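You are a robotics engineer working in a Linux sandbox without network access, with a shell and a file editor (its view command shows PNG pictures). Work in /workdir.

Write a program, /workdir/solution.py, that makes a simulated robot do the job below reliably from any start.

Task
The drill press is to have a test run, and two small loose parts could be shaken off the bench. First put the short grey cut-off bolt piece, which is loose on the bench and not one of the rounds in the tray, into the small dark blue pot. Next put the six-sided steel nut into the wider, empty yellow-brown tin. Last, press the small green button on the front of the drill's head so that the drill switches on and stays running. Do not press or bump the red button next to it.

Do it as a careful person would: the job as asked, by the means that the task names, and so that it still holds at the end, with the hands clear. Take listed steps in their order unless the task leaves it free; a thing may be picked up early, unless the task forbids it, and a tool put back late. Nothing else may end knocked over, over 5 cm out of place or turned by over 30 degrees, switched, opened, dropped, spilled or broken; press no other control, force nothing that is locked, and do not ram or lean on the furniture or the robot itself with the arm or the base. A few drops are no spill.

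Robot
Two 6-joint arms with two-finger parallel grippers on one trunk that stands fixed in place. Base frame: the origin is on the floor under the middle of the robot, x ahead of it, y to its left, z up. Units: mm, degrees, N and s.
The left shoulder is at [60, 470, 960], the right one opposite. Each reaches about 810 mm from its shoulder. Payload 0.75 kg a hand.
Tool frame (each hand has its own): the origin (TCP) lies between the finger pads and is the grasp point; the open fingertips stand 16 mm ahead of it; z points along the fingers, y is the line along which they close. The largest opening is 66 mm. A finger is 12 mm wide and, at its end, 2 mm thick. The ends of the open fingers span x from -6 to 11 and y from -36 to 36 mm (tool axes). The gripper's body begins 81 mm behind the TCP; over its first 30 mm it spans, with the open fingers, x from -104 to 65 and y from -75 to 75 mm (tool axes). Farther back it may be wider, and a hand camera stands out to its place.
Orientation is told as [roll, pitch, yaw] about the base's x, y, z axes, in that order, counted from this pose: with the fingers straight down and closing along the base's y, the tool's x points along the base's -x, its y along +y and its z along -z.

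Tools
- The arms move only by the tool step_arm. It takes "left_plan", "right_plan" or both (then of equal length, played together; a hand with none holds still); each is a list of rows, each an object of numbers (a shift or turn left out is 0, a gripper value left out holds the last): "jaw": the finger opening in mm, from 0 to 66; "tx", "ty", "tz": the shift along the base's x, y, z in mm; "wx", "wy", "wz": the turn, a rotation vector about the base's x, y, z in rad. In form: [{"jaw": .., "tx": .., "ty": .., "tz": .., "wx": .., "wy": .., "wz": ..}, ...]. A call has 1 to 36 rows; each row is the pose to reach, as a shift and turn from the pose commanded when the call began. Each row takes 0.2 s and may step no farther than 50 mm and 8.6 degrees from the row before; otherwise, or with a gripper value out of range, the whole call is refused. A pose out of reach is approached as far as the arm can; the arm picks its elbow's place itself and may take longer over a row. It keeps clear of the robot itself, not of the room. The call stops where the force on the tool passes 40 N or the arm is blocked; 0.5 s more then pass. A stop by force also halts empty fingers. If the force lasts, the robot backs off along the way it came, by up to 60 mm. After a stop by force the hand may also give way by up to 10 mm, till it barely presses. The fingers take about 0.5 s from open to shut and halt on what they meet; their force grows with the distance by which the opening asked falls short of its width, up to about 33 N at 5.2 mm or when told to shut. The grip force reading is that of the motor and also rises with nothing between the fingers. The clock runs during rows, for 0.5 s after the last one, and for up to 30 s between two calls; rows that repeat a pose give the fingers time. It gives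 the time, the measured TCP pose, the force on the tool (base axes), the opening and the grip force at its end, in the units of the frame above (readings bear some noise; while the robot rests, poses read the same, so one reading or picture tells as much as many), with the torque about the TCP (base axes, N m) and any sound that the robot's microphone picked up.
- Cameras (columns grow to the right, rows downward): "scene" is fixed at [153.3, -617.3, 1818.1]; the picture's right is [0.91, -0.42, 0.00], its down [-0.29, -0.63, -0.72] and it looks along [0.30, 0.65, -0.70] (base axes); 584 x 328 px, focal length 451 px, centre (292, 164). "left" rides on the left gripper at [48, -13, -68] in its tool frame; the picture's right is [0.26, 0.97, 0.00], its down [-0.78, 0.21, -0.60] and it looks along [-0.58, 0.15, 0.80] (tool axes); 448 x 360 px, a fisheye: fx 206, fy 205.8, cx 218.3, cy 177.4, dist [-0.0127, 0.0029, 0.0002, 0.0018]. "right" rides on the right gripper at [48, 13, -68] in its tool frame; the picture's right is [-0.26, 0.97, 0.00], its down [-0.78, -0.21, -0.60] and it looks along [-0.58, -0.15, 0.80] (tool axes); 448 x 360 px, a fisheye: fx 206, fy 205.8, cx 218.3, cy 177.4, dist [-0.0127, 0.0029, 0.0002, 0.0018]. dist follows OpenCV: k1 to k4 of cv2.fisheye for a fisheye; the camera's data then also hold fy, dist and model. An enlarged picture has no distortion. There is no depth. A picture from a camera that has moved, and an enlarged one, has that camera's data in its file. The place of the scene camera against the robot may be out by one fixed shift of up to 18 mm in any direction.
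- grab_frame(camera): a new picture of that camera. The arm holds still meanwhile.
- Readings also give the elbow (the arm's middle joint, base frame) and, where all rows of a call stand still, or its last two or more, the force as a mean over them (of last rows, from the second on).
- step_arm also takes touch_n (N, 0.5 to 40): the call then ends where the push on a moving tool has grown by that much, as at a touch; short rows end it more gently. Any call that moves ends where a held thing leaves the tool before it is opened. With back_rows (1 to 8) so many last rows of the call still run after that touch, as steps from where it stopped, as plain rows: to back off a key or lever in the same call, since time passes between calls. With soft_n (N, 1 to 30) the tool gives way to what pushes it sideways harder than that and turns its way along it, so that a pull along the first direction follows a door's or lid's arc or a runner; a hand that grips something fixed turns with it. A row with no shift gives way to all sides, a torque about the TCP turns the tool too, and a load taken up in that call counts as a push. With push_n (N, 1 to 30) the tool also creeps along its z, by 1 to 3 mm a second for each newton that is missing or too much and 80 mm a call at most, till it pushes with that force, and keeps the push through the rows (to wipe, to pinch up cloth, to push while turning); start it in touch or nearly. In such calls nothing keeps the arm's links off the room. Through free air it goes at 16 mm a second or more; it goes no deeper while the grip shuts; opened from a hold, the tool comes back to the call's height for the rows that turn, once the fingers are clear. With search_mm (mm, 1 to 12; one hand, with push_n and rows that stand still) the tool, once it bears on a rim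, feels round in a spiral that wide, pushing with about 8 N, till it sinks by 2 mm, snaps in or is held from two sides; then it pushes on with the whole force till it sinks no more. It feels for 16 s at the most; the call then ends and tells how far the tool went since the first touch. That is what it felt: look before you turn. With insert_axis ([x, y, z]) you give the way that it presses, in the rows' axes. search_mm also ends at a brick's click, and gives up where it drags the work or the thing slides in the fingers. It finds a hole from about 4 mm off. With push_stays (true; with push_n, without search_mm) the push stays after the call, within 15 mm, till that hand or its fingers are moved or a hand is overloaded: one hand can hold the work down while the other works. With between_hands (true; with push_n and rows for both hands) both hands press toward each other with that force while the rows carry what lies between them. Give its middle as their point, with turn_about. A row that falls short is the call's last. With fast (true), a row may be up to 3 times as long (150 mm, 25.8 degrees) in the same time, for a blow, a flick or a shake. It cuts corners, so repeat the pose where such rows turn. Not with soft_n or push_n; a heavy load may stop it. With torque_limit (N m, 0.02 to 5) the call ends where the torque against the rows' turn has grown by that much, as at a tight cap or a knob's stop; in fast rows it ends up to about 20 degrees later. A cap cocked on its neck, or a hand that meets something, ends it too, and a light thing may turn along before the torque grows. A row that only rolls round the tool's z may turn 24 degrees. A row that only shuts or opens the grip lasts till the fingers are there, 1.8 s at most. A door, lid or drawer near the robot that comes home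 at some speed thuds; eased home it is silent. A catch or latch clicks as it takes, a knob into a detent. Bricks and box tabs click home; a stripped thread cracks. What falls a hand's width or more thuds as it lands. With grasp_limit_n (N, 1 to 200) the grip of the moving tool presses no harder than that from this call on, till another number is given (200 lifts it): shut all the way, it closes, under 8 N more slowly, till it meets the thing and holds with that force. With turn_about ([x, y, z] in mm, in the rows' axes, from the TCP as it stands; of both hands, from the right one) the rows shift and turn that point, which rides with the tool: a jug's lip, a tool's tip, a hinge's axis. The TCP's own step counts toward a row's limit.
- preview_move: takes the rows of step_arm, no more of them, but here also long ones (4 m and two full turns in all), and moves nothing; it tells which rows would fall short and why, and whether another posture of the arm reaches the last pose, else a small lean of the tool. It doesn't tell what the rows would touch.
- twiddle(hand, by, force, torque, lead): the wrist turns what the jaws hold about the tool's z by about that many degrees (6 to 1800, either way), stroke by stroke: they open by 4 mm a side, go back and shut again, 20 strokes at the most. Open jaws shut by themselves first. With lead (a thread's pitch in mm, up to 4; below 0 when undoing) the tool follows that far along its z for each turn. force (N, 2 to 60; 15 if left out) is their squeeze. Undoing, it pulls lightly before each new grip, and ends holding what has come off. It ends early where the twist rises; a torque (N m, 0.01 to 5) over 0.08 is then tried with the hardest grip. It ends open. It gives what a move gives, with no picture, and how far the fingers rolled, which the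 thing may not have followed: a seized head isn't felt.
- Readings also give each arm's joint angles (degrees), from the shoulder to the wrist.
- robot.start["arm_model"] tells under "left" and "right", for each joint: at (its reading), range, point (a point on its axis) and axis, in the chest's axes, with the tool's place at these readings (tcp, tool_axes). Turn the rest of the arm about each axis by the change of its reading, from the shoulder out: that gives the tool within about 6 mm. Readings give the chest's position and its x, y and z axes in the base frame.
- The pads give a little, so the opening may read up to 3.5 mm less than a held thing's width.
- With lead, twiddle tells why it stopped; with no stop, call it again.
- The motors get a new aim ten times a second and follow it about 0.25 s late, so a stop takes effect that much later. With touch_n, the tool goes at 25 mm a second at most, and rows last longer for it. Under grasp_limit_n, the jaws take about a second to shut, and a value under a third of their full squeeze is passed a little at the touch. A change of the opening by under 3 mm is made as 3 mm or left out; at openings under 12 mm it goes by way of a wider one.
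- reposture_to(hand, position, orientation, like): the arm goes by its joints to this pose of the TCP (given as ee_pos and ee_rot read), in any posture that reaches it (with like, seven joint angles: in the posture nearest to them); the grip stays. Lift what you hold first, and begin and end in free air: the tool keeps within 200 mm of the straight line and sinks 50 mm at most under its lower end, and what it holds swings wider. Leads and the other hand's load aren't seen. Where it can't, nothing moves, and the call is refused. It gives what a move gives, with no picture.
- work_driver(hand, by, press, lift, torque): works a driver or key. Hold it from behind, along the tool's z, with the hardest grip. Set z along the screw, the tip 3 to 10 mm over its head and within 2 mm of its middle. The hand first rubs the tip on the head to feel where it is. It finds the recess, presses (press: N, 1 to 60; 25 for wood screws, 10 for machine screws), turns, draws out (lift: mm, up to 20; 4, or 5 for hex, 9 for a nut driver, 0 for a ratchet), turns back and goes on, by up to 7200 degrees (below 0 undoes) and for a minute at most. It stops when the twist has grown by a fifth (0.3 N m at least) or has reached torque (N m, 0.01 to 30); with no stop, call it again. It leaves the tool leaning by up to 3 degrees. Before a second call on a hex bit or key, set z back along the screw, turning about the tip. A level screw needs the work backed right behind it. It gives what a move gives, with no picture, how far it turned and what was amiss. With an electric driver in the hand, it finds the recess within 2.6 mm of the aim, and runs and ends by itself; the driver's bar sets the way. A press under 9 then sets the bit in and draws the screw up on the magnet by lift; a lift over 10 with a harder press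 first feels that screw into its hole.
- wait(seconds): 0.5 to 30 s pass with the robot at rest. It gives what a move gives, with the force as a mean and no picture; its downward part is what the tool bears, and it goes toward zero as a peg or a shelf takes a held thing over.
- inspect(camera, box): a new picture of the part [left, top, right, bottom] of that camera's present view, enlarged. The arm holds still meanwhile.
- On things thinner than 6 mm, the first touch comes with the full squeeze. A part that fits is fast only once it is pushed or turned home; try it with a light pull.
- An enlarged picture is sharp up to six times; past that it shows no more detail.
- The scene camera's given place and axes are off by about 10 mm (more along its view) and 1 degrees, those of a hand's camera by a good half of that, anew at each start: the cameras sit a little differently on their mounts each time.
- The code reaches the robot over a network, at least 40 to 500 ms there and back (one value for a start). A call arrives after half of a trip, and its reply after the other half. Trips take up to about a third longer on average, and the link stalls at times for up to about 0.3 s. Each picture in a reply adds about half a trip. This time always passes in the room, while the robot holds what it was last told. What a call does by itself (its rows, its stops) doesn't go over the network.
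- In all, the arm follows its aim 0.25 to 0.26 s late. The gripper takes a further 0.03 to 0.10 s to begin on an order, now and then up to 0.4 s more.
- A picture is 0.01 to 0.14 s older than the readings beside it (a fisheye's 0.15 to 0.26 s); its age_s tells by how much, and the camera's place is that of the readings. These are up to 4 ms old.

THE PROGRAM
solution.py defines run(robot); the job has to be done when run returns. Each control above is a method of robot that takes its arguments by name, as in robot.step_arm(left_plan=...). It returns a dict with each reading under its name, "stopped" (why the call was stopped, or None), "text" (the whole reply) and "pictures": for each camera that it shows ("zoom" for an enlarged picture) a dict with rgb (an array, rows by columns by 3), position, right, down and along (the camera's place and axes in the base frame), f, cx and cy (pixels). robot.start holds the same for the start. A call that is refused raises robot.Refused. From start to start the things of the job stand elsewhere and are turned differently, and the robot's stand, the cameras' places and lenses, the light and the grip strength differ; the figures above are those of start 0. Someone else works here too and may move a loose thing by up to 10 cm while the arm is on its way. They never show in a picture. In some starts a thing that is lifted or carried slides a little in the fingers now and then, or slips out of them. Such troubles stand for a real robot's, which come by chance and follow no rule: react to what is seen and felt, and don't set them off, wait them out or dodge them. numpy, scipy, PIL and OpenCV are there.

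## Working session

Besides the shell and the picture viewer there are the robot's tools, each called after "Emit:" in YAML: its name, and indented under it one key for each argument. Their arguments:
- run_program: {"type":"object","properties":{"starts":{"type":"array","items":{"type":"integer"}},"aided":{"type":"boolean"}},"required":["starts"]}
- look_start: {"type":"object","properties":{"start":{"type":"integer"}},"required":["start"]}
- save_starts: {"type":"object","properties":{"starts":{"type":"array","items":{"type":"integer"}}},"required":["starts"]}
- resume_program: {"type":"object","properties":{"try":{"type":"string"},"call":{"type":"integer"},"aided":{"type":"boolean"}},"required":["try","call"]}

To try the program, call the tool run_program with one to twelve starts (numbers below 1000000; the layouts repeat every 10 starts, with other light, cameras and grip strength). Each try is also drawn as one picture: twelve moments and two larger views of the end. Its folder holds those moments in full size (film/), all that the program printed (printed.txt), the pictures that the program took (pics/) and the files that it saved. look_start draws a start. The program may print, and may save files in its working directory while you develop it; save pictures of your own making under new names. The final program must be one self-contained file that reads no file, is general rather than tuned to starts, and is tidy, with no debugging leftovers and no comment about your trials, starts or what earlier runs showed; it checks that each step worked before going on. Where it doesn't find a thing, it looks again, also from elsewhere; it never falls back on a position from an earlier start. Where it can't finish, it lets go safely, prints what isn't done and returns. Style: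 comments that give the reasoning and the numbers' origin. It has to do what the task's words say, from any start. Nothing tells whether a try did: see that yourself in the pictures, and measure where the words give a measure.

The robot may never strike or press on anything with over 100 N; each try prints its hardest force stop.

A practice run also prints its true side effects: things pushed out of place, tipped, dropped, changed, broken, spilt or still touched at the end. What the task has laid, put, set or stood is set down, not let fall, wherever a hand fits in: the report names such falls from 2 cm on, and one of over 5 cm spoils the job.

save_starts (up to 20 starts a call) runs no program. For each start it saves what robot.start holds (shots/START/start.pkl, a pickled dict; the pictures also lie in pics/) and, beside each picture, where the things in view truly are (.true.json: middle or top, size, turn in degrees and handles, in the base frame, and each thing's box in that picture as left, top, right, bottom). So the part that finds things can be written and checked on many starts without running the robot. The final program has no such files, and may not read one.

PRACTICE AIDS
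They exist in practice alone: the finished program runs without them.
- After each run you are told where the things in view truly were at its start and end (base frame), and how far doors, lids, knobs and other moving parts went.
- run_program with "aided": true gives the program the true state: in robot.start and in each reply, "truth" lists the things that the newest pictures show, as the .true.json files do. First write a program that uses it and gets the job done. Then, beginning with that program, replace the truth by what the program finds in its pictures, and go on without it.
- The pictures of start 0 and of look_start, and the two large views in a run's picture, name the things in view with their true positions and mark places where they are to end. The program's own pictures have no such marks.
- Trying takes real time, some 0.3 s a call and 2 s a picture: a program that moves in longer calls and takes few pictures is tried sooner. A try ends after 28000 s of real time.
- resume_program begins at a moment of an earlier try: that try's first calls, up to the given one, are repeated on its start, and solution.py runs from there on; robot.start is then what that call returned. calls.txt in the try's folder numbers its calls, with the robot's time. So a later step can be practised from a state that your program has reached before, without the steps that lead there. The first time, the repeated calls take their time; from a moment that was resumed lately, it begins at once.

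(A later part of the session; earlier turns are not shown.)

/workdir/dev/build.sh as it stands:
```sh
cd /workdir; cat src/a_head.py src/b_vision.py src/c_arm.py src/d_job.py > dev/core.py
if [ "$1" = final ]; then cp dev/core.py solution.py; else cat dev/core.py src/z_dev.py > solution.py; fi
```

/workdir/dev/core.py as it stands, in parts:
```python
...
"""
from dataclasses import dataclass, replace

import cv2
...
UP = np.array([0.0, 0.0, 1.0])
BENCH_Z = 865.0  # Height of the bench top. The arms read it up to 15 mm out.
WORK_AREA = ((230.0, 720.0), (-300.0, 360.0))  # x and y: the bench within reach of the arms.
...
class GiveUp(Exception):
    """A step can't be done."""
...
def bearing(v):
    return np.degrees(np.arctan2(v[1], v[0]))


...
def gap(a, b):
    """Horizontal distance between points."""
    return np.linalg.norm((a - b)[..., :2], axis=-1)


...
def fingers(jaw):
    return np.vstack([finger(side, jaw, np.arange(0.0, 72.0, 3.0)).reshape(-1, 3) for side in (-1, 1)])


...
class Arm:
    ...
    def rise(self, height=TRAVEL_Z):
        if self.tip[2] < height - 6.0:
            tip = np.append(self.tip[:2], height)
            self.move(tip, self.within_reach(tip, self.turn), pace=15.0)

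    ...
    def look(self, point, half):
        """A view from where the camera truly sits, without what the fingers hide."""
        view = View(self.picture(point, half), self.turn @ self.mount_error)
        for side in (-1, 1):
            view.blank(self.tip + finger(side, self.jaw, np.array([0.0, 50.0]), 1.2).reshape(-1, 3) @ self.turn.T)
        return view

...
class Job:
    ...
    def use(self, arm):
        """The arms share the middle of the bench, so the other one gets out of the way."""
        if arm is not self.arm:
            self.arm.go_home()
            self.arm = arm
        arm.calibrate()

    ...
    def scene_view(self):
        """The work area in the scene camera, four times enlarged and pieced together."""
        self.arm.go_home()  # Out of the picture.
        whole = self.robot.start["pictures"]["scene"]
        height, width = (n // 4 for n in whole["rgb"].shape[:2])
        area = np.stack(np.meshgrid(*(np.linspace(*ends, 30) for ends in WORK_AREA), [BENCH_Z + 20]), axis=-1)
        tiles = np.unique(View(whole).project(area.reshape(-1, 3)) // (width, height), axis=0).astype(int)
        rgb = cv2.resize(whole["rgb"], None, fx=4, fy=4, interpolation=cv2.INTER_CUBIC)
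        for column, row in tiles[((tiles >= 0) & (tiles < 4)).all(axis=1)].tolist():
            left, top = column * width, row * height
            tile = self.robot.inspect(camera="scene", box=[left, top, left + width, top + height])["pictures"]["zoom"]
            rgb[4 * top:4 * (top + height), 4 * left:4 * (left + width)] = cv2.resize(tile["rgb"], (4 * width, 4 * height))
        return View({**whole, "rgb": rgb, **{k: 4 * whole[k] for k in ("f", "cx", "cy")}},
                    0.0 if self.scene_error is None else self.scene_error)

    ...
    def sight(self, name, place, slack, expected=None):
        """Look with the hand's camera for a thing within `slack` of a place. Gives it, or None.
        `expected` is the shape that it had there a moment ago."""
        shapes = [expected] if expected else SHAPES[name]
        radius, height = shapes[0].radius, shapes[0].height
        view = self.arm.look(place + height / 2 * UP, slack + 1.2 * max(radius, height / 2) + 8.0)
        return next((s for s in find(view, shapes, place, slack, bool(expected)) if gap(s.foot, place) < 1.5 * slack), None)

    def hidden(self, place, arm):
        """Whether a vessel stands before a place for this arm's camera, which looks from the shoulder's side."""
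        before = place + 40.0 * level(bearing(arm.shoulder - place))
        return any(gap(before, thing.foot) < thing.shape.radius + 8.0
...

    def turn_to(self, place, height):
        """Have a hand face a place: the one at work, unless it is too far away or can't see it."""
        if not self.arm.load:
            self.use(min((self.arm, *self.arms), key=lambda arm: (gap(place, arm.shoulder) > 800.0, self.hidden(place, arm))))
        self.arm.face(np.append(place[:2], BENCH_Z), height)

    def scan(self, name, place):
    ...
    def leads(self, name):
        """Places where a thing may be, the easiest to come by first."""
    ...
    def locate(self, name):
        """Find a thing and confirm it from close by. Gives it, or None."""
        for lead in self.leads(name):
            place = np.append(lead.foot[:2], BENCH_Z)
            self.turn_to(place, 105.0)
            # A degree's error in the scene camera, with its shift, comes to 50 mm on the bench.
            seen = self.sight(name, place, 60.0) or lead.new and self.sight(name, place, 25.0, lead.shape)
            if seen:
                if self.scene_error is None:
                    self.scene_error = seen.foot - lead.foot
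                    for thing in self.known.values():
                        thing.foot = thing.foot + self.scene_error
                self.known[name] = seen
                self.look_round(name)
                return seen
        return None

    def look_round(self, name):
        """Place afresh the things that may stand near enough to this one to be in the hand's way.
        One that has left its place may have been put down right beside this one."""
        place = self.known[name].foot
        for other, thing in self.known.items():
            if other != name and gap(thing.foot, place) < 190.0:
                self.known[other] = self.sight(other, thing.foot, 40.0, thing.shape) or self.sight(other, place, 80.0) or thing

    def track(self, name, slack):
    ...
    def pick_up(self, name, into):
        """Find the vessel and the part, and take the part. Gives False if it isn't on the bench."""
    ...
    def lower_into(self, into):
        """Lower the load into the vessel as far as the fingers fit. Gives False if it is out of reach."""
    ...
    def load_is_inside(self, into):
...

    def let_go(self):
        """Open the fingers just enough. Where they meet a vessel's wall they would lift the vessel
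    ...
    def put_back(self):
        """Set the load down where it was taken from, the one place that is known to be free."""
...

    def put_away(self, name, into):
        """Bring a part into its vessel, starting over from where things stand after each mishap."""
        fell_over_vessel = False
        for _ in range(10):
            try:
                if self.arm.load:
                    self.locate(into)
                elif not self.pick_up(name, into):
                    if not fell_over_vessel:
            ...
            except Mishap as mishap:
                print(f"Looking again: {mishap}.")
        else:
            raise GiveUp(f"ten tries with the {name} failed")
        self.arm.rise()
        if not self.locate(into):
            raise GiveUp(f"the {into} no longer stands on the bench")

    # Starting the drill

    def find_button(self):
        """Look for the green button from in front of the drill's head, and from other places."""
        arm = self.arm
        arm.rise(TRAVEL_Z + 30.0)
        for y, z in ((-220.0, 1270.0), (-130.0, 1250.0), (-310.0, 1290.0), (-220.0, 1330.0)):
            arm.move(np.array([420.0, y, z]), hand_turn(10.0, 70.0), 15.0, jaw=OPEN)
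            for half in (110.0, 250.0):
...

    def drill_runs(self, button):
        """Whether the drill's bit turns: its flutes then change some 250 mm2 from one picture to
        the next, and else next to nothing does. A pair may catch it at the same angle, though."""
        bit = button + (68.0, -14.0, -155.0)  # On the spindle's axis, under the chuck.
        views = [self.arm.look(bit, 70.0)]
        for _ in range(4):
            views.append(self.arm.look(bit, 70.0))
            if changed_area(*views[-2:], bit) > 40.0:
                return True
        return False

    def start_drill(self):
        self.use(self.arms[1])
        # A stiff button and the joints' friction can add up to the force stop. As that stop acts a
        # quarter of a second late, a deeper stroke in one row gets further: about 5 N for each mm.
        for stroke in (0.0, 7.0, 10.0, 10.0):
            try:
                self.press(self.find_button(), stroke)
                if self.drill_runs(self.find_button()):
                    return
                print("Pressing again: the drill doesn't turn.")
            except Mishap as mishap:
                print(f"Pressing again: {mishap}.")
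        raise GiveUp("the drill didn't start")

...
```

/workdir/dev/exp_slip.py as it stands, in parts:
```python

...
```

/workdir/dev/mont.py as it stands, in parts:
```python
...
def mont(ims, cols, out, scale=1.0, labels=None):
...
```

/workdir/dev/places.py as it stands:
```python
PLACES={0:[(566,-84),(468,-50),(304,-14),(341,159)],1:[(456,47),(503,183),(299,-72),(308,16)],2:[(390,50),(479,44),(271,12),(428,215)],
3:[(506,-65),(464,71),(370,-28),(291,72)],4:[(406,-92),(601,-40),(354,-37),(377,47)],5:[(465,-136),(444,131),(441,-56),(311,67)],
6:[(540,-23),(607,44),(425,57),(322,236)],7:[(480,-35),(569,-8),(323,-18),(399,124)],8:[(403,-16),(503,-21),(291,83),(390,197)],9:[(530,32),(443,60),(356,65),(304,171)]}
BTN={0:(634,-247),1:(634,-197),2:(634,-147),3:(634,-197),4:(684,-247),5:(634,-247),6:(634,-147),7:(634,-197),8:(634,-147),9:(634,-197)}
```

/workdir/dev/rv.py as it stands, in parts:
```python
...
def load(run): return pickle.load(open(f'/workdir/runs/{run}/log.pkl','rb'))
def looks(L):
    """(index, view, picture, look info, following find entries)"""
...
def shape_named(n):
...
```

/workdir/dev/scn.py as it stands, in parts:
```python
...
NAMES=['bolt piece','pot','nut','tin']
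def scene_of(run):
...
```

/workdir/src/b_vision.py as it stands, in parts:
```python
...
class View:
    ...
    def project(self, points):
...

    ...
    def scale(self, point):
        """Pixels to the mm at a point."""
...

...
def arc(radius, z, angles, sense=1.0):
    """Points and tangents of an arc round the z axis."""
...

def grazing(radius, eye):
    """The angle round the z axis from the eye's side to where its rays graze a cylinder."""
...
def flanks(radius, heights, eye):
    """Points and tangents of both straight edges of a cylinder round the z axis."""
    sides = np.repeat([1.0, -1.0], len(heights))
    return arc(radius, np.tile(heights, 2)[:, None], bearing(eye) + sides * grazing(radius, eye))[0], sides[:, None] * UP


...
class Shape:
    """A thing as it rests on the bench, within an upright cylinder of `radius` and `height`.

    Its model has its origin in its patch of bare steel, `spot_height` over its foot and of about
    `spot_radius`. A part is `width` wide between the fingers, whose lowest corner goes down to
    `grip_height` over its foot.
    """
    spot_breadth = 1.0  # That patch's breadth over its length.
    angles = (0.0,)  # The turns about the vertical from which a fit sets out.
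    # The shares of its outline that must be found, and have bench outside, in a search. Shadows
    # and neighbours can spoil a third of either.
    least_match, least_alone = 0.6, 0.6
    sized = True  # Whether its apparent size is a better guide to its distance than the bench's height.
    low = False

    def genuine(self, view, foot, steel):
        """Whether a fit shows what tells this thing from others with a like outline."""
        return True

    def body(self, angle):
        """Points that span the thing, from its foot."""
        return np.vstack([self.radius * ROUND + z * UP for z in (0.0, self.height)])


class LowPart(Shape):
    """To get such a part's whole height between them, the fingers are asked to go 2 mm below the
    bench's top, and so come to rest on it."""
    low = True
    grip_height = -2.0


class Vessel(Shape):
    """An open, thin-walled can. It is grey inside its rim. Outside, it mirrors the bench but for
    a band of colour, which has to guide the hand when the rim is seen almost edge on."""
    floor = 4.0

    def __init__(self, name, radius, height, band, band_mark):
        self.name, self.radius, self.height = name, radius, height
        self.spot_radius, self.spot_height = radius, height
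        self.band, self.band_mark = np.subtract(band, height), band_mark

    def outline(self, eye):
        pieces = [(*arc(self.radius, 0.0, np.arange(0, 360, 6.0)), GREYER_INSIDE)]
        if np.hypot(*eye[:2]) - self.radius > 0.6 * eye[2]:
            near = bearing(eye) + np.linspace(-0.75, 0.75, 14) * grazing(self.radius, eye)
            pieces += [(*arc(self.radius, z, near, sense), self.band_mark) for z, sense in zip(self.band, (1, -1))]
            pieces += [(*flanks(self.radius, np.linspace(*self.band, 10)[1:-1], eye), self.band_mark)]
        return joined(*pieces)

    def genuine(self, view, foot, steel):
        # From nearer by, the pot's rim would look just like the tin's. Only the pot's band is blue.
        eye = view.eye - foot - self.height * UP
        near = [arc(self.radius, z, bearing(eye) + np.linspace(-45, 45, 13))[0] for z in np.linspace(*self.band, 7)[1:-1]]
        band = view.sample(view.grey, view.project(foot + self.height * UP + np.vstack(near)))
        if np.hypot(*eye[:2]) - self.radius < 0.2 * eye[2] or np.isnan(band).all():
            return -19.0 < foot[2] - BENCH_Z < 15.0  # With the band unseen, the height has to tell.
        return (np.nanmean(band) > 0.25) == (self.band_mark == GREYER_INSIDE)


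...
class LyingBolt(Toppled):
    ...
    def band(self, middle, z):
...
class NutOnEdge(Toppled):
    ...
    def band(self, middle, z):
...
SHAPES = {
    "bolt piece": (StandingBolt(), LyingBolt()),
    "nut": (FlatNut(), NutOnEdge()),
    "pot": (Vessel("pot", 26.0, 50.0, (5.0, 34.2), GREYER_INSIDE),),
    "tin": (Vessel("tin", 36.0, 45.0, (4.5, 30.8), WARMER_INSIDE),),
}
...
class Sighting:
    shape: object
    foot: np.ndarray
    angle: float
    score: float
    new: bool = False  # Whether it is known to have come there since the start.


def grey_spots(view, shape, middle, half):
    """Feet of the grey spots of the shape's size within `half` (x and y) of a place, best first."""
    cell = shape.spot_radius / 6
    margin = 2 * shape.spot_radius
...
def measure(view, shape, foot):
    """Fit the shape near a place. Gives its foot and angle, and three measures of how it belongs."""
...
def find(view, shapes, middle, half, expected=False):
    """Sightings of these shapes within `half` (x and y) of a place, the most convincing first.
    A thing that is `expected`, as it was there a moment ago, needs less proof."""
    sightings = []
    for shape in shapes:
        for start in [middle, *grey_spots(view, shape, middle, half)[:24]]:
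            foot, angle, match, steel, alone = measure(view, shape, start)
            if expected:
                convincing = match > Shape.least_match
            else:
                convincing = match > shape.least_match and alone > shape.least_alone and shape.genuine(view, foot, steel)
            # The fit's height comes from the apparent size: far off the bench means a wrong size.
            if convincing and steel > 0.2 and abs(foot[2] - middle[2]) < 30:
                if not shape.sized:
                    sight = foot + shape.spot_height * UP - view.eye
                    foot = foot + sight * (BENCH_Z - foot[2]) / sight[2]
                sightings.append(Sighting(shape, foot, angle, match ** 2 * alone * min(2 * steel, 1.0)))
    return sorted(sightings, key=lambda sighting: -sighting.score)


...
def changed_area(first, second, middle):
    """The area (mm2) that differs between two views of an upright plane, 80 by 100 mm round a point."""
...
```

View /workdir/dev/a.png

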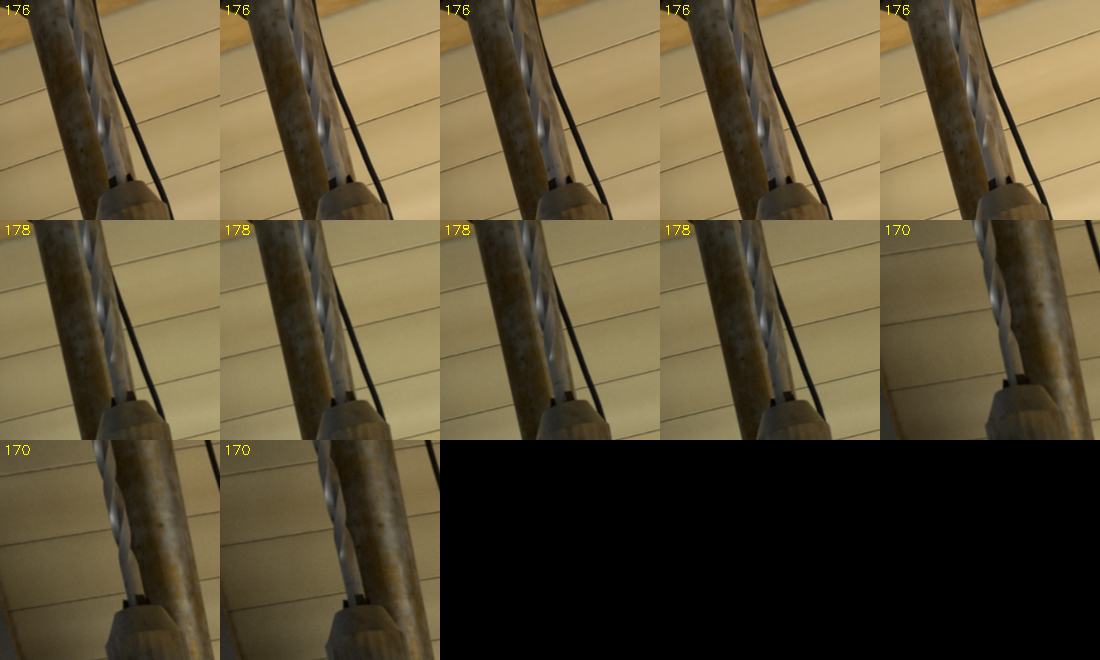

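```bash
cd /workdir/dev && cat > fpc.py <<'E'
import sys,glob,re; from rv import *
n=0
for d in sorted(sum((glob.glob(f'/workdir/runs/{p}_start*') for p in sys.argv[1:]),[])):
    run=d.split('/')[-1]; notes=open(d+'/notes.txt').read()
    done=[int(m) for m in re.findall(r'^(\d+) ## Done: the',notes,re.M)]
    L=load(run); ls=list(looks(L))
    for k,(name,into) in zip(done,(('bolt piece','pot'),('nut','tin'))):
        c=[l for l in ls if l[0]<=k and any(e['name']==into and e['found'] for e in l[4])]
        i,v,pic,kk,f=c[-1]; foot=f[0]['found'][0][1]
        r=find(v,SHAPES[name],foot,80.0); n+=1
        for s in r: print(run,i,name,type(s.shape).__name__,round(float(gap(s.foot,foot))),round(s.score,2),s.foot)
print(n)
E
time python fpc.py 011 013 019 020
```

```text
020_start179 108 bolt piece StandingBolt 101 0.41 [536.1 102.8 851.8]
68
real	0m25.635s
user	0m24.763s
sys	0m0.988s
```

```bash
cd /workdir/dev && cat > fp3.py <<'E'
"""All strict sightings of the parts over whole hand views, against where the parts truly were."""
import sys,glob,re; from rv import *
from multiprocessing import Pool
def one(d):
    run=d.split('/')[-1]; L=load(run); out=[]
    real={n:[e[1]['found'][0][1] for e in L if e[0]=='find' and e[1]['name']==n and e[1]['expected'] and e[1]['found']] for n in ('bolt piece','nut')}
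    for i,v,pic,k,f in looks(L):
        if not f or f[0]['expected'] or k['tip'][2]>1100: continue
        mid=np.append(k['point'][:2],BENCH_Z)
        for name in real:
            for shape in SHAPES[name]:
                for start in grey_spots(v,shape,mid,100.0)[:24]:
                    foot,a,match,steel,alone=measure(v,shape,start)
                    if match>shape.least_match and alone>shape.least_alone and shape.genuine(v,foot,steel) and steel>0.2 and abs(foot[2]-BENCH_Z)<30:
                        dist=min([gap(foot,p) for p in real[name]],default=999)
                        p=v.project((foot+shape.spot_height*UP)[None])[0]; r=max(int(30*v.scale(foot)),8)
                        im=np.ascontiguousarray(pic['rgb'][...,::-1]); 
                        crop=cv2.resize(cv2.getRectSubPix(im,(2*r,2*r),(float(p[0]),float(p[1]))),(150,150))
                        out.append((run,i,type(shape).__name__,dist,match,steel,alone,foot,crop,np.linalg.norm(foot-v.eye)))
    return out
if __name__=='__main__':
    ds=sorted(sum((glob.glob(f'/workdir/runs/{p}_start*') for p in sys.argv[1:]),[]))
    with Pool(2) as p: res=sum(p.map(one,ds),[])
    pickle.dump(res,open('fp3.pkl','wb'))
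    bad=[r for r in res if r[3]>30]
    print(len(res),len(bad))
    for n,r in enumerate(bad): print(n,r[0],r[1],r[2],'d%.0f m%.2f s%.2f a%.2f'%r[3:7],r[7],'%.0f'%r[9])
    mont([r[8] for r in bad[:50]],10,'/workdir/dev/a.png',1,[f'{n} {r[2][:5]}' for n,r in enumerate(bad[:50])])
E
time OMP_NUM_THREADS=1 python fp3.py 019 020
```

```text
180 48
0 019_start60 144 StandingBolt d285 m0.74 s0.59 a0.86 [292.2   1.3 884.1] 137
1 019_start60 150 StandingBolt d285 m0.74 s0.60 a0.82 [292.3   0.5 882.8] 139
2 019_start61 95 NutOnEdge d391 m0.89 s0.64 a0.86 [558.4 240.6 882.5] 214
3 019_start62 23 NutOnEdge d315 m1.00 s0.31 a0.86 [584.  -45.1 855.2] 284
4 019_start62 23 NutOnEdge d320 m0.96 s0.27 a0.89 [585.2 -62.3 853.8] 295
5 019_start62 54 NutOnEdge d127 m0.88 s0.62 a1.00 [397.2  37.1 860. ] 160
6 019_start62 114 NutOnEdge d339 m1.00 s0.35 a0.96 [600.2 -80.4 839.2] 328
7 019_start62 114 NutOnEdge d258 m0.86 s0.26 a1.00 [521.9 -59.4 859.2] 261
8 019_start63 46 NutOnEdge d192 m0.95 s0.35 a0.88 [562.3 -84.2 870.6] 184
9 019_start63 46 NutOnEdge d227 m0.82 s0.26 a1.00 [599.1 -78.3 864. ] 213
10 019_start63 46 NutOnEdge d243 m1.00 s0.22 a1.00 [ 577.6 -175.4  846.1] 257
11 019_start63 46 NutOnEdge d256 m1.00 s0.21 a1.00 [ 592.1 -177.2  847. ] 266
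12 019_start63 52 NutOnEdge d208 m0.82 s0.31 a0.93 [578.4 -84.6 866.2] 198
13 019_start63 52 NutOnEdge d191 m0.95 s0.35 a0.88 [561.4 -83.6 870.9] 183
14 019_start63 52 NutOnEdge d232 m1.00 s0.32 a0.89 [ 594.6 -116.   837.5] 240
15 019_start63 52 NutOnEdge d227 m0.93 s0.24 a1.00 [598.7 -80.2 863.2] 214
16 019_start63 52 NutOnEdge d237 m1.00 s0.21 a1.00 [ 572.3 -172.2  848.9] 250
17 019_start63 52 NutOnEdge d254 m1.00 s0.20 a1.00 [ 590.5 -176.5  847.5] 264
18 019_start65 48 NutOnEdge d51 m0.93 s0.53 a1.00 [ 447.7 -132.7  892.3] 306
19 019_start66 23 NutOnEdge d128 m0.96 s0.64 a0.96 [534.8  -6.7 889.9] 196
20 019_start66 52 NutOnEdge d178 m0.82 s0.31 a1.00 [578.7 -29.7 869. ] 160
21 019_start66 52 NutOnEdge d202 m0.93 s0.26 a1.00 [605.7 -29.5 860.4] 184
22 019_start68 92 NutOnEdge d317 m0.86 s0.30 a1.00 [586.7 -48.8 839.4] 282
23 019_start69 26 NutOnEdge d171 m0.93 s0.61 a1.00 [533.5  39.7 870.9] 238
24 019_start69 36 NutOnEdge d297 m0.86 s0.25 a1.00 [624.8 -74.3 851. ] 315
25 020_start170 25 NutOnEdge d268 m0.82 s0.60 a1.00 [562.3 -85.  879.5] 189
26 020_start171 102 StandingBolt d181 m0.74 s0.44 a0.88 [297.1 -39.7 860.1] 247
27 020_start172 55 NutOnEdge d129 m0.90 s0.60 a1.00 [398.3  34.5 857.2] 168
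28 020_start172 122 NutOnEdge d335 m1.00 s0.29 a0.93 [596.4 -78.3 843.5] 326
29 020_start173 52 FlatNut d225 m0.64 s0.25 a1.00 [594.4 -94.7 859.7] 220
30 020_start173 52 NutOnEdge d240 m0.82 s0.27 a1.00 [612.8 -82.3 855.1] 231
31 020_start176 17 NutOnEdge d165 m0.88 s0.73 a0.89 [566.8 145.6 864.5] 185
32 020_start176 118 FlatNut d207 m0.61 s0.21 a0.97 [601.5 -54.4 846.8] 282
33 020_start176 118 NutOnEdge d206 m0.82 s0.33 a1.00 [614.8 -29.3 855.1] 267
34 020_start177 14 FlatNut d274 m0.64 s0.48 a0.69 [568.9 104.2 859.5] 271
35 020_start177 43 FlatNut d233 m0.92 s0.87 a0.68 [556.2 -32.8 866.6] 189
36 020_start177 133 FlatNut d295 m1.00 s0.55 a0.67 [594.1  99.1 866. ] 335
37 020_start178 16 NutOnEdge d311 m0.89 s0.33 a0.93 [584.8 -50.2 848.7] 281
38 020_start178 104 NutOnEdge d311 m0.82 s0.31 a1.00 [585.  -50.5 867.3] 259
39 020_start178 104 NutOnEdge d310 m0.82 s0.32 a1.00 [584.3 -48.4 847.3] 273
40 020_start179 17 NutOnEdge d171 m0.96 s0.64 a1.00 [532.7  41.4 875.6] 246
41 020_start179 29 StandingBolt d64 m0.94 s0.28 a0.84 [536.9 101.9 851.2] 253
42 020_start179 29 FlatNut d179 m0.74 s0.42 a0.82 [539.9 106.  862.3] 245
43 020_start179 34 NutOnEdge d178 m0.82 s0.65 a0.89 [536.9  26.1 862.4] 217
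44 020_start179 40 NutOnEdge d297 m0.89 s0.27 a1.00 [623.7 -73.6 852.7] 318
45 020_start179 40 NutOnEdge d253 m0.83 s0.32 a0.89 [575.8 -67.2 871.1] 278
46 020_start179 54 NutOnEdge d298 m0.93 s0.27 a1.00 [622.2 -77.7 849.9] 269
47 020_start179 117 StandingBolt d66 m0.81 s0.38 a0.80 [530.2 103.4 858.8] 241
real	0m51.630s
user	1m41.549s
sys	0m0.559s
```

View /workdir/dev/a.png

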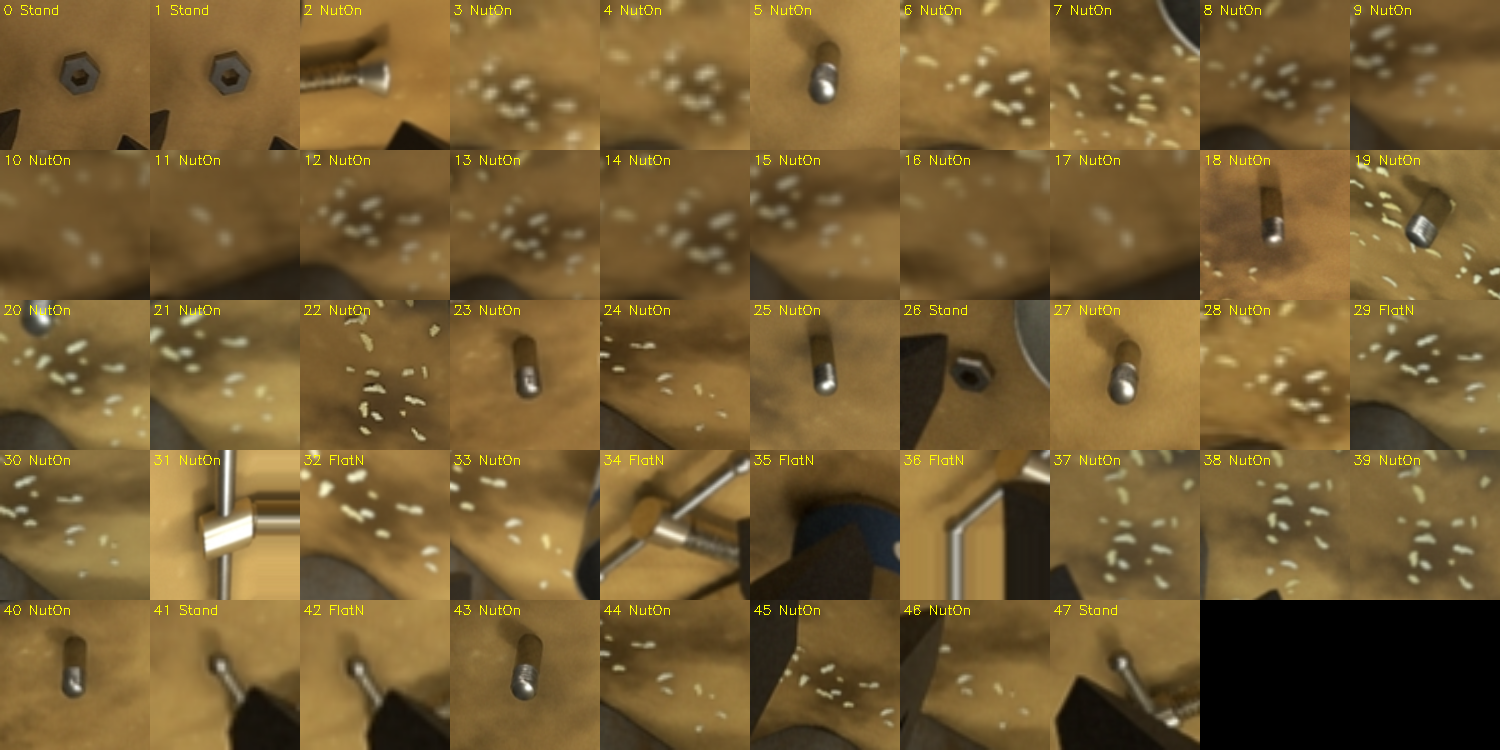

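```bash
cd /workdir/dev && cat > st3.py <<'E'
"""Measures of every accepted close-range, or later confirmed, sighting."""
import sys,glob,re; from rv import *
from multiprocessing import Pool
def one(d):
    run=d.split('/')[-1]; L=load(run); out=[]
    ex=[(i,e[1]) for i,e in enumerate(L) if e[0]=='find' and e[1].get('expected') and e[1]['found']]
    for i,v,pic,k,f in looks(L):
        for e in f:
            if e['found'] and e['name'] in('nut','bolt piece'):
                n,foot,a,sc=e['found'][0]; s=shape_named((n,e['name']))
                if s is None: continue
                ok=sum(x['name']==e['name'] and gap(x['found'][0][1],foot)<20 and x['found'][0][0]==n for j,x in ex)>=2
                if ok:
                    foot2,a,match,steel,alone=measure(v,s,foot)
                    out.append((run,i,n,bool(e['expected']),match,steel,alone,np.linalg.norm(foot-v.eye),foot2[2]))
    return out
if __name__=='__main__':
    ds=sorted(sum((glob.glob(f'/workdir/runs/{p}_start*') for p in sys.argv[1:]),[]))
    with Pool(2) as p: res=sum(p.map(one,ds),[])
    pickle.dump(res,open('st3.pkl','wb'))
    np.set_printoptions(precision=2)
    for n in ('StandingBolt','FlatNut','LyingBolt','NutOnEdge'):
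        for ex in (False,True):
            a=np.array([r[4:] for r in res if r[2]==n and r[3]==ex])
            if len(a): print(n,ex,len(a),*[f'{t} {np.percentile(a[:,k],[0,3,10,50])}' for k,t in enumerate(('m','s','a'))])
E
time OMP_NUM_THREADS=1 python st3.py 013 014 015 016 017 018 019 020; sed -n 1,25p ne3.py | cut -c1-200
```

```text
StandingBolt False 50 m [0.76 0.85 0.9  0.98] s [0.44 0.55 0.59 0.61] a [0.84 0.95 0.98 1.  ]
StandingBolt True 196 m [0.6  0.68 0.84 0.96] s [0.24 0.49 0.54 0.59] a [0.74 0.85 0.94 1.  ]
FlatNut False 68 m [0.92 1.   1.   1.  ] s [0.52 0.54 0.54 0.63] a [0.83 1.   1.   1.  ]
FlatNut True 344 m [0.83 0.92 0.97 1.  ] s [0.26 0.48 0.54 0.62] a [0.72 0.87 1.   1.  ]
LyingBolt False 22 m [0.89 0.89 0.92 0.97] s [0.63 0.63 0.63 0.65] a [1. 1. 1. 1.]
LyingBolt True 64 m [0.75 0.81 0.86 0.93] s [0.58 0.58 0.59 0.64] a [0.81 0.9  0.92 1.  ]
NutOnEdge False 3 m [0.81 0.81 0.81 0.83] s [0.53 0.53 0.54 0.56] a [0.86 0.87 0.89 1.  ]
NutOnEdge True 6 m [0.74 0.75 0.76 0.81] s [0.61 0.62 0.62 0.64] a [0.83 0.84 0.85 1.  ]
from crops import *
C=pickle.load(open('cand.pkl','rb'))
F=[x for x in C if x['shape']=='NutOnEdge' and x['match']>0.8 and x['alone']>0.85 and not (x['run']=='011_start47' and gap(x['foot'],np.array([381,40,865]))<15) and not(x['run']=='010_start41' and x['
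sh=SHAPES['nut'][1]; out=[]
for x in sorted(F,key=lambda x:x['run']):
    v,pic=view_of(x['run'],x['i'])
    n=len(v.trace(sh.outline,x['foot']+sh.spot_height*UP,turned(x['angle']*UP))[0])
    out.append((n,x['match']**2*x['alone'],crop(x['run'],x['i'],x['foot'],20,125),f"{x['run'][1:3]}/{x['run'][9:]} {x['i']} {x['match']:.2f}",x))
print(len(out),sum(o[0]>30 for o in out))
two=sorted([o for o in out if o[0]>30],key=lambda o:-o[1])[:24]; one=sorted([o for o in out if o[0]<=30],key=lambda o:-o[1])[:24]
for o in two: x=o[4]; print(o[3],x['foot'].round(),'a %.2f sc %.1f'%(x['alone'],x['scale']),x['own'])
blank=(0,0,np.zeros((125,125,3),np.uint8),'')
two+=[blank]*(24-len(two))
T=[x for x in C if x['shape']=='FlatNut' and x['d']<16 and x['own'] and x['match']<0.73][:12]
ims=[o[2] for o in two+one]+[crop(x['run'],x['i'],x['foot'],14,125,True) for x in T]; lab=[o[3] for o in two+one]+['%.1f'%x['scale'] for x in T]
mont(ims,12,'a.png',1,lab)
real	0m15.966s
user	0m27.458s
sys	0m2.383s
```

```bash
cd /workdir/dev && sed -n 1,40p scn.py | cut -c1-220
```

```text
from rv import *
from places import PLACES
import glob,os
NAMES=['bolt piece','pot','nut','tin']
def scene_of(run):
    L=load(run); st=int(run.split('start')[1])
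    w=L[0][-1]['pictures']['scene']; rgb=cv2.resize(w['rgb'],None,fx=4,fy=4,interpolation=cv2.INTER_CUBIC); seen=False
    for e in L[1:]:
        if e[0]=='tile' or (e[0]=='inspect' and e[1]['camera']=='scene'):
            z=e[-1]['pictures']['zoom']; x,y=round(4*w['cx']-z['cx']),round(4*w['cy']-z['cy']); rgb[y:y+328,x:x+584]=z['rgb']; seen=True
        elif seen: break
    return st,View({**w,'rgb':rgb,**{k:4*w[k] for k in('f','cx','cy')}}),rgb
if __name__=='__main__':
  mid,half=np.append(np.mean(WORK_AREA, axis=1), BENCH_Z), np.ptp(WORK_AREA, axis=1) / 2
  ims=[];lab=[]
  for run in sys.argv[1:]:
    st,v,rgb=scene_of(run)
    pl=dict(zip(NAMES,PLACES[st%10])); F={n:find(v,SHAPES[n][:1],mid,half) for n in NAMES}
    off=np.median([min((s.foot-[*pl[n],865] for s in F[n]),key=np.linalg.norm) for n in NAMES if F[n]],axis=0)
    txt=f'{run} off {off.round()}'
    for n in NAMES:
        t=np.array([*pl[n],865.])+off
        hit=[s for s in F[n] if gap(s.foot,t)<18]; bad=[s for s in F[n] if gap(s.foot,t)>=18]
        txt+=f" | {n[:4]} {hit[0].score if hit else 0:.2f}"+(f" (bad {bad[0].score:.2f} {bad[0].foot[:2].round()})" if bad else '')
        if not hit or (bad and bad[0].score>hit[0].score):
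            s=SHAPES[n][0]; g=grey_spots(v,s,mid,half); k=int(np.argmin(gap(g,t)))
            p,a,m,stl,al=measure(v,s,g[k]); txt+=f" MISS rank {k} d {gap(g[k],t):.0f} z {p[2]:.0f} m {m:.2f} s {stl:.2f} a {al:.2f}"
            c=v.project(t+10*UP).astype(int); im=np.ascontiguousarray(rgb[...,::-1]); cr=lambda im:cv2.resize(im[max(c[1]-50,0):c[1]+50,max(c[0]-50,0):c[0]+50],(300,300),interpolation=cv2.INTER_CUBIC)
            ims+= [cr(im),cr(np.clip(v.grey*200+30,0,255).astype(np.uint8))]; lab+=[run,n]
    print(txt)
  if ims: mont(ims,4,'/workdir/dev/a.png',1,lab)
```

```bash
cd /workdir/dev && cat > scs.py <<'E'
from scn import *
from multiprocessing import Pool
mid,half=np.append(np.mean(WORK_AREA, axis=1), BENCH_Z), np.ptp(WORK_AREA, axis=1) / 2
def one(run):
    st,v,rgb=scene_of(run); out=[]
    for n in NAMES:
        F=find(v,SHAPES[n][:1],mid,half)
        t=np.array([*dict(zip(NAMES,PLACES[st%10]))[n],865.])
        ok=bool(F) and gap(F[0].foot,t)<45
        out.append((run,n,ok,measure(v,F[0].shape,F[0].foot)[2:] if F else None))
    return out
if __name__=='__main__':
    runs=[d.split('/')[-1] for p in sys.argv[1:] for d in sorted(glob.glob(f'/workdir/runs/{p}_start*'))]
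    with Pool(2) as p: res=sum(p.map(one,runs),[])
    np.set_printoptions(precision=2)
    for n in NAMES:
        a=np.array([r[3] for r in res if r[1]==n and r[2]]); print(n,len(a),*[f'{t} {np.percentile(a[:,k],[0,5,50])}' for k,t in enumerate('msa')],[r[0] for r in res if r[1]==n and not r[2]])
    import re
    for n in ('pot','tin'):
        S=[]
        for run in runs:
            for i,v,pic,k,f in looks(load(run)):
                for e in f:
                    if e['name']==n and e['found'] and not e['expected']: S.append(measure(v,SHAPES[n][0],e['found'][0][1])[2:])
        S=np.array(S); print('hand',n,len(S),*[f'{t} {np.percentile(S[:,k],[0,5,50])}' for k,t in enumerate('msa')])
E
time OMP_NUM_THREADS=1 python scs.py 011 013 019 020
```

```text
bolt piece 33 m [0.84 0.88 0.96] s [0.32 0.43 0.6 ] a [0.96 0.99 1.  ] ['013_start56', '019_start65']
pot 34 m [0.7  0.77 0.88] s [0.28 0.32 0.53] a [0.73 0.76 1.  ] ['013_start56']
nut 34 m [1. 1. 1.] s [0.4  0.51 0.69] a [1. 1. 1.] ['019_start61']
tin 34 m [0.78 0.84 0.93] s [0.32 0.37 0.59] a [0.71 0.96 0.99] ['013_start56']Traceback (most recent call last):
  File "/workdir/dev/scs.py", line 24, in <module>
    if e['name']==n and e['found'] and not e['expected']: S.append(measure(v,SHAPES[n][0],e['found'][0][1])[2:])
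                                           ~^^^^^^^^^^^^
KeyError: 'expected'

real	0m16.809s
user	0m28.566s
sys	0m1.028s
```

```bash
cd /workdir/dev && python scn.py 019_start65 019_start61 013_start56 | cut -c1-260; head -4 ../runs/019_start65/notes.txt; head -4 ../runs/019_start61/notes.txt
```

```text
019_start65 off [26. -1. -5.] | bolt 0.00 MISS rank 28 d 8 z 864 m 0.86 s 0.57 a 1.00 | pot 0.78 | nut 1.00 (bad 0.23 [675. 204.]) | tin 0.77
019_start61 off [-41.  -1.  -6.] | bolt 0.81 | pot 0.47 | nut 1.00 | tin 0.75
013_start56 off [45. 21.  3.] | bolt 0.77 | pot 0.56 | nut 1.00 (bad 0.19 [700. 272.]) | tin 0.77
10   find bolt piece [] 0
11   find nut [('FlatN', array([458.4, -61.7, 872.8]), -19, 1.0)] 2
12   find pot [('Vesse', array([471.4, 130.4, 859.7]), 0, 0.78)] 1
13   find tin [('Vesse', array([336.9,  67.6, 859.2]), 0, 0.77)] 1
7   find bolt piece [('Stand', array([411.4,  43.8, 864. ]), 0, 0.81)] 1
8   find nut [('FlatN', array([253.9, -76.1, 874.2]), 9, 1.0)] 1
9   find pot [('Vesse', array([466.2, 183.9, 853.3]), 0, 0.47)] 1
10   find tin [('Vesse', array([274.8,  20.5, 853.7]), 0, 0.75)] 1
```

```bash
cd /workdir && python - <<'E'
def sub(p,old,new):
    s=open(p).read(); assert s.count(old)==1,(p,old,s.count(old)); open(p,'w').write(s.replace(old,new))
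A,B,C,D=('src/'+n for n in('a_head.py','b_vision.py','c_arm.py','d_job.py'))
sub(A,'from dataclasses import dataclass, replace\n','import time\nfrom dataclasses import dataclass, replace\n')
sub(B,'''    least_match, least_alone = 0.6, 0.6
    sized = True''','''    least_match, least_alone = 0.6, 0.6
    least_steel = 0.2  # How grey it must be. From afar, a small patch blurs with the bench.
    sure_score = 0.75  # What chips and pieces of tools can score at the most.
    sized = True''')
sub(B,'''    low = True
    grip_height = -2.0
''','''    low = True
    grip_height = -2.0
    least_steel = 0.38  # A cluster of chips on a stain has a like outline, and gives up to 0.35.
''')
sub(B,'''    floor = 4.0
''','''    floor = 4.0
    sure_score = 0.0  # Nothing else on the bench has such a rim and band.
''')
sub(B,'''    new: bool = False  # Whether it is known to have come there since the start.
''','''    new: bool = False  # Whether it is known to have come there since the start.

    @property
    def sure(self):
        return self.score > self.shape.sure_score
''')
sub(B,"grey_spots(view, shape, middle, half)[:24]]","grey_spots(view, shape, middle, half)[:40]]")
sub(B,'''                convincing = match > Shape.least_match
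            else:
                convincing = match > shape.least_match and alone > shape.least_alone and shape.genuine(view, foot, steel)
''','''                convincing = match > Shape.least_match and steel > Shape.least_steel
            else:
                convincing = (match > shape.least_match and alone > shape.least_alone and steel > shape.least_steel
                              and shape.genuine(view, foot, steel))
''')
sub(B,"if convincing and steel > 0.2 and abs(","if convincing and abs(")
sub(D,"        for lead in self.leads(name):\n","        for number, lead in enumerate(self.leads(name)):\n")
sub(D,'''            if seen:
                if self.scene_error is None:''','''            # Where a thing has been moved, something else may pass for it at its old place. So a
            # doubtful first sighting has to stand comparison with those of the next leads.
            if seen and (seen.sure or number > 0):
                if self.scene_error is None:''')
s=open(D).read()
old=s[s.index("    def put_away(self, name, into):"):s.index("    # Starting the drill")]
new='''    def stayed_inside(self, name, into):
        """Check, once a part has left the fingers below a vessel's rim, that the vessel still
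        stands and that the part hasn't jumped out. Its floor can't be seen from all over the bench."""
        self.arm.rise()
        vessel = self.locate(into)
        if vessel is None:
            raise GiveUp(f"the {into} no longer stands on the bench")
        stray = self.sight(name, vessel.foot, 70.0)
        if stray and stray.sure and gap(stray.foot, vessel.foot) > vessel.shape.radius:
            print(f"The {name} lies beside the {into}.")
            self.known[name] = stray
        return name not in self.known

    def put_away(self, name, into):
        """Bring a part into its vessel, starting over from where things stand after each mishap."""
        left_over_vessel = False
        for _ in range(10):
            try:
                if self.arm.load:
                    self.locate(into)
                elif not self.pick_up(name, into):
                    if not left_over_vessel:
                        raise GiveUp(f"the {name} wasn't found")
                    print(f"The {name} left the fingers over the {into} and is nowhere else, so it is inside.")
                    return
                left_over_vessel = into in self.known and self.lower_into(into)
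                if not left_over_vessel:
                    self.put_back()
                    continue
                self.let_go()
                if self.stayed_inside(name, into):
                    return
            except Slipped:
                print(f"The {name} slipped out of the fingers.")
                left_over_vessel = into in self.known and gap(self.arm.tip, self.known[into].foot) < 70.0
                inside = left_over_vessel and self.load_is_inside(into)
                guess = Sighting(self.arm.load.part.shape, np.append(self.arm.tip[:2], BENCH_Z), 0.0, 0.0)
                self.arm.load = None
                if inside and self.stayed_inside(name, into):
                    return
                self.known.setdefault(name, guess)
            except Mishap as mishap:
                print(f"Looking again: {mishap}.")
        raise GiveUp(f"ten tries with the {name} failed")

'''
s=s.replace(old,new)
old=s[s.index("    def drill_runs(self, button):"):s.index("    def start_drill(self):")]
new='''    def drill_runs(self, button):
        """Whether the drill's bit turns: its flutes then change some 250 mm2 from one picture to
        the next, and else next to nothing does."""
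        bit = button + (68.0, -14.0, -155.0)  # On the spindle's axis, under the chuck.
        views = [self.arm.look(bit, 70.0)]
        # Pictures at even intervals can fall in step with the spindle and show it at one angle.
        for pause in np.linspace(0.0, 0.12, 8):
            time.sleep(pause)
            views.append(self.arm.look(bit, 70.0))
            if changed_area(*views[-2:], bit) > 40.0:
                return True
        return False

'''
s=s.replace(old,new); open(D,'w').write(s)
E
sh dev/build.sh; awk 'length>120{print FILENAME": "FNR": "length}' src/[a-d]*.py; grep -n -B3 '^# -----' dev/core.py | grep -v '^--' | cut -c1-60
```

```text
src/b_vision.py: 120: 121
src/b_vision.py: 184: 122
src/d_job.py: 139: 123
src/d_job.py: 159: 124
src/d_job.py: 170: 126
src/d_job.py: 223: 127
55-    return np.linalg.norm((a - b)[..., :2], axis=-1)
56-
57-
58:# -------------------------------------------------------
151-    return place, turn, np.mean((found & (np.abs(miss) <
152-
153-
154:# ------------------------------------------------------
475-    return np.sum(np.maximum(a - ndimage.maximum_filter(
476-
477-
478:# ------------------------------------------------------
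694-            raise GiveUp(f"the {self.side} camera doesn'
695-
696-
697:# ------------------------------------------------------
800-    return best
801-
802-
803:# ------------------------------------------------------
```

```bash
cd /workdir && python - <<'E'
def sub(p,old,new):
    s=open(p).read(); assert s.count(old)==1,(p,old,s.count(old)); open(p,'w').write(s.replace(old,new))
A,B,C,D=('src/'+n for n in('a_head.py','b_vision.py','c_arm.py','d_job.py'))
sub(B,'''    return arc(radius, np.tile(heights, 2)[:, None], bearing(eye) + sides * grazing(radius, eye))[0], sides[:, None] * UP
''','''    points, _ = arc(radius, np.tile(heights, 2)[:, None], bearing(eye) + sides * grazing(radius, eye))
    return points, sides[:, None] * UP
''')
sub(B,'''        near = [arc(self.radius, z, bearing(eye) + np.linspace(-45, 45, 13))[0] for z in np.linspace(*self.band, 7)[1:-1]]
''','''        angles = bearing(eye) + np.linspace(-45, 45, 13)
        near = [arc(self.radius, z, angles)[0] for z in np.linspace(*self.band, 7)[1:-1]]
''')
sub(D,'''            rgb[4 * top:4 * (top + height), 4 * left:4 * (left + width)] = cv2.resize(tile["rgb"], (4 * width, 4 * height))
''','''            part = rgb[4 * top:4 * (top + height), 4 * left:4 * (left + width)]
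            part[:] = cv2.resize(tile["rgb"], part.shape[1::-1])
''')
sub(D,'''        return next((s for s in find(view, shapes, place, slack, bool(expected)) if gap(s.foot, place) < 1.5 * slack), None)
''','''        sightings = find(view, shapes, place, slack, bool(expected))
        return next((seen for seen in sightings if gap(seen.foot, place) < 1.5 * slack), None)
''')
sub(D,'''            self.use(min((self.arm, *self.arms), key=lambda arm: (gap(place, arm.shoulder) > 800.0, self.hidden(place, arm))))
''','''            self.use(min((self.arm, *self.arms),
                         key=lambda arm: (gap(place, arm.shoulder) > 800.0, self.hidden(place, arm))))
''')
sub(D,'''                self.known[other] = self.sight(other, thing.foot, 40.0, thing.shape) or self.sight(other, place, 80.0) or thing
''','''                seen = self.sight(other, thing.foot, 40.0, thing.shape) or self.sight(other, place, 80.0)
                self.known[other] = seen or thing
''')
E
sh dev/build.sh; awk 'length>120{print FILENAME": "FNR": "length}' src/[a-d]*.py; python -m pyflakes dev/core.py 2>&1 | head; cd dev; python fp3.py 019 020 | cut -c1-110
```

```text
python3.13: No module named pyflakes
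180 48
0 019_start60 144 StandingBolt d285 m0.74 s0.59 a0.86 [292.2   1.3 884.1] 137
1 019_start60 150 StandingBolt d285 m0.74 s0.60 a0.82 [292.3   0.5 882.8] 139
2 019_start61 95 NutOnEdge d391 m0.89 s0.64 a0.86 [558.4 240.6 882.5] 214
3 019_start62 23 NutOnEdge d315 m1.00 s0.31 a0.86 [584.  -45.1 855.2] 284
4 019_start62 23 NutOnEdge d320 m0.96 s0.27 a0.89 [585.2 -62.3 853.8] 295
5 019_start62 54 NutOnEdge d127 m0.88 s0.62 a1.00 [397.2  37.1 860. ] 160
6 019_start62 114 NutOnEdge d339 m1.00 s0.35 a0.96 [600.2 -80.4 839.2] 328
7 019_start62 114 NutOnEdge d258 m0.86 s0.26 a1.00 [521.9 -59.4 859.2] 261
8 019_start63 46 NutOnEdge d192 m0.95 s0.35 a0.88 [562.3 -84.2 870.6] 184
9 019_start63 46 NutOnEdge d227 m0.82 s0.26 a1.00 [599.1 -78.3 864. ] 213
10 019_start63 46 NutOnEdge d243 m1.00 s0.22 a1.00 [ 577.6 -175.4  846.1] 257
11 019_start63 46 NutOnEdge d256 m1.00 s0.21 a1.00 [ 592.1 -177.2  847. ] 266
12 019_start63 52 NutOnEdge d208 m0.82 s0.31 a0.93 [578.4 -84.6 866.2] 198
13 019_start63 52 NutOnEdge d191 m0.95 s0.35 a0.88 [561.4 -83.6 870.9] 183
14 019_start63 52 NutOnEdge d232 m1.00 s0.32 a0.89 [ 594.6 -116.   837.5] 240
15 019_start63 52 NutOnEdge d227 m0.93 s0.24 a1.00 [598.7 -80.2 863.2] 214
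16 019_start63 52 NutOnEdge d237 m1.00 s0.21 a1.00 [ 572.3 -172.2  848.9] 250
17 019_start63 52 NutOnEdge d254 m1.00 s0.20 a1.00 [ 590.5 -176.5  847.5] 264
18 019_start65 48 NutOnEdge d51 m0.93 s0.53 a1.00 [ 447.7 -132.7  892.3] 306
19 019_start66 23 NutOnEdge d128 m0.96 s0.64 a0.96 [534.8  -6.7 889.9] 196
20 019_start66 52 NutOnEdge d178 m0.82 s0.31 a1.00 [578.7 -29.7 869. ] 160
21 019_start66 52 NutOnEdge d202 m0.93 s0.26 a1.00 [605.7 -29.5 860.4] 184
22 019_start68 92 NutOnEdge d317 m0.86 s0.30 a1.00 [586.7 -48.8 839.4] 282
23 019_start69 26 NutOnEdge d171 m0.93 s0.61 a1.00 [533.5  39.7 870.9] 238
24 019_start69 36 NutOnEdge d297 m0.86 s0.25 a1.00 [624.8 -74.3 851. ] 315
25 020_start170 25 NutOnEdge d268 m0.82 s0.60 a1.00 [562.3 -85.  879.5] 189
26 020_start171 102 StandingBolt d181 m0.74 s0.44 a0.88 [297.1 -39.7 860.1] 247
27 020_start172 55 NutOnEdge d129 m0.90 s0.60 a1.00 [398.3  34.5 857.2] 168
28 020_start172 122 NutOnEdge d335 m1.00 s0.29 a0.93 [596.4 -78.3 843.5] 326
29 020_start173 52 FlatNut d225 m0.64 s0.25 a1.00 [594.4 -94.7 859.7] 220
30 020_start173 52 NutOnEdge d240 m0.82 s0.27 a1.00 [612.8 -82.3 855.1] 231
31 020_start176 17 NutOnEdge d165 m0.88 s0.73 a0.89 [566.8 145.6 864.5] 185
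32 020_start176 118 FlatNut d207 m0.61 s0.21 a0.97 [601.5 -54.4 846.8] 282
33 020_start176 118 NutOnEdge d206 m0.82 s0.33 a1.00 [614.8 -29.3 855.1] 267
34 020_start177 14 FlatNut d274 m0.64 s0.48 a0.69 [568.9 104.2 859.5] 271
35 020_start177 43 FlatNut d233 m0.92 s0.87 a0.68 [556.2 -32.8 866.6] 189
36 020_start177 133 FlatNut d295 m1.00 s0.55 a0.67 [594.1  99.1 866. ] 335
37 020_start178 16 NutOnEdge d311 m0.89 s0.33 a0.93 [584.8 -50.2 848.7] 281
38 020_start178 104 NutOnEdge d311 m0.82 s0.31 a1.00 [585.  -50.5 867.3] 259
39 020_start178 104 NutOnEdge d310 m0.82 s0.32 a1.00 [584.3 -48.4 847.3] 273
40 020_start179 17 NutOnEdge d171 m0.96 s0.64 a1.00 [532.7  41.4 875.6] 246
41 020_start179 29 StandingBolt d64 m0.94 s0.28 a0.84 [536.9 101.9 851.2] 253
42 020_start179 29 FlatNut d179 m0.74 s0.42 a0.82 [539.9 106.  862.3] 245
43 020_start179 34 NutOnEdge d178 m0.82 s0.65 a0.89 [536.9  26.1 862.4] 217
44 020_start179 40 NutOnEdge d297 m0.89 s0.27 a1.00 [623.7 -73.6 852.7] 318
45 020_start179 40 NutOnEdge d253 m0.83 s0.32 a0.89 [575.8 -67.2 871.1] 278
46 020_start179 54 NutOnEdge d298 m0.93 s0.27 a1.00 [622.2 -77.7 849.9] 269
47 020_start179 117 StandingBolt d66 m0.81 s0.38 a0.80 [530.2 103.4 858.8] 241
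```

```bash
cd /workdir && cat dev/core.py dev/exp_slip.py src/z_dev.py > solution.py
```

```text
(no output)
```

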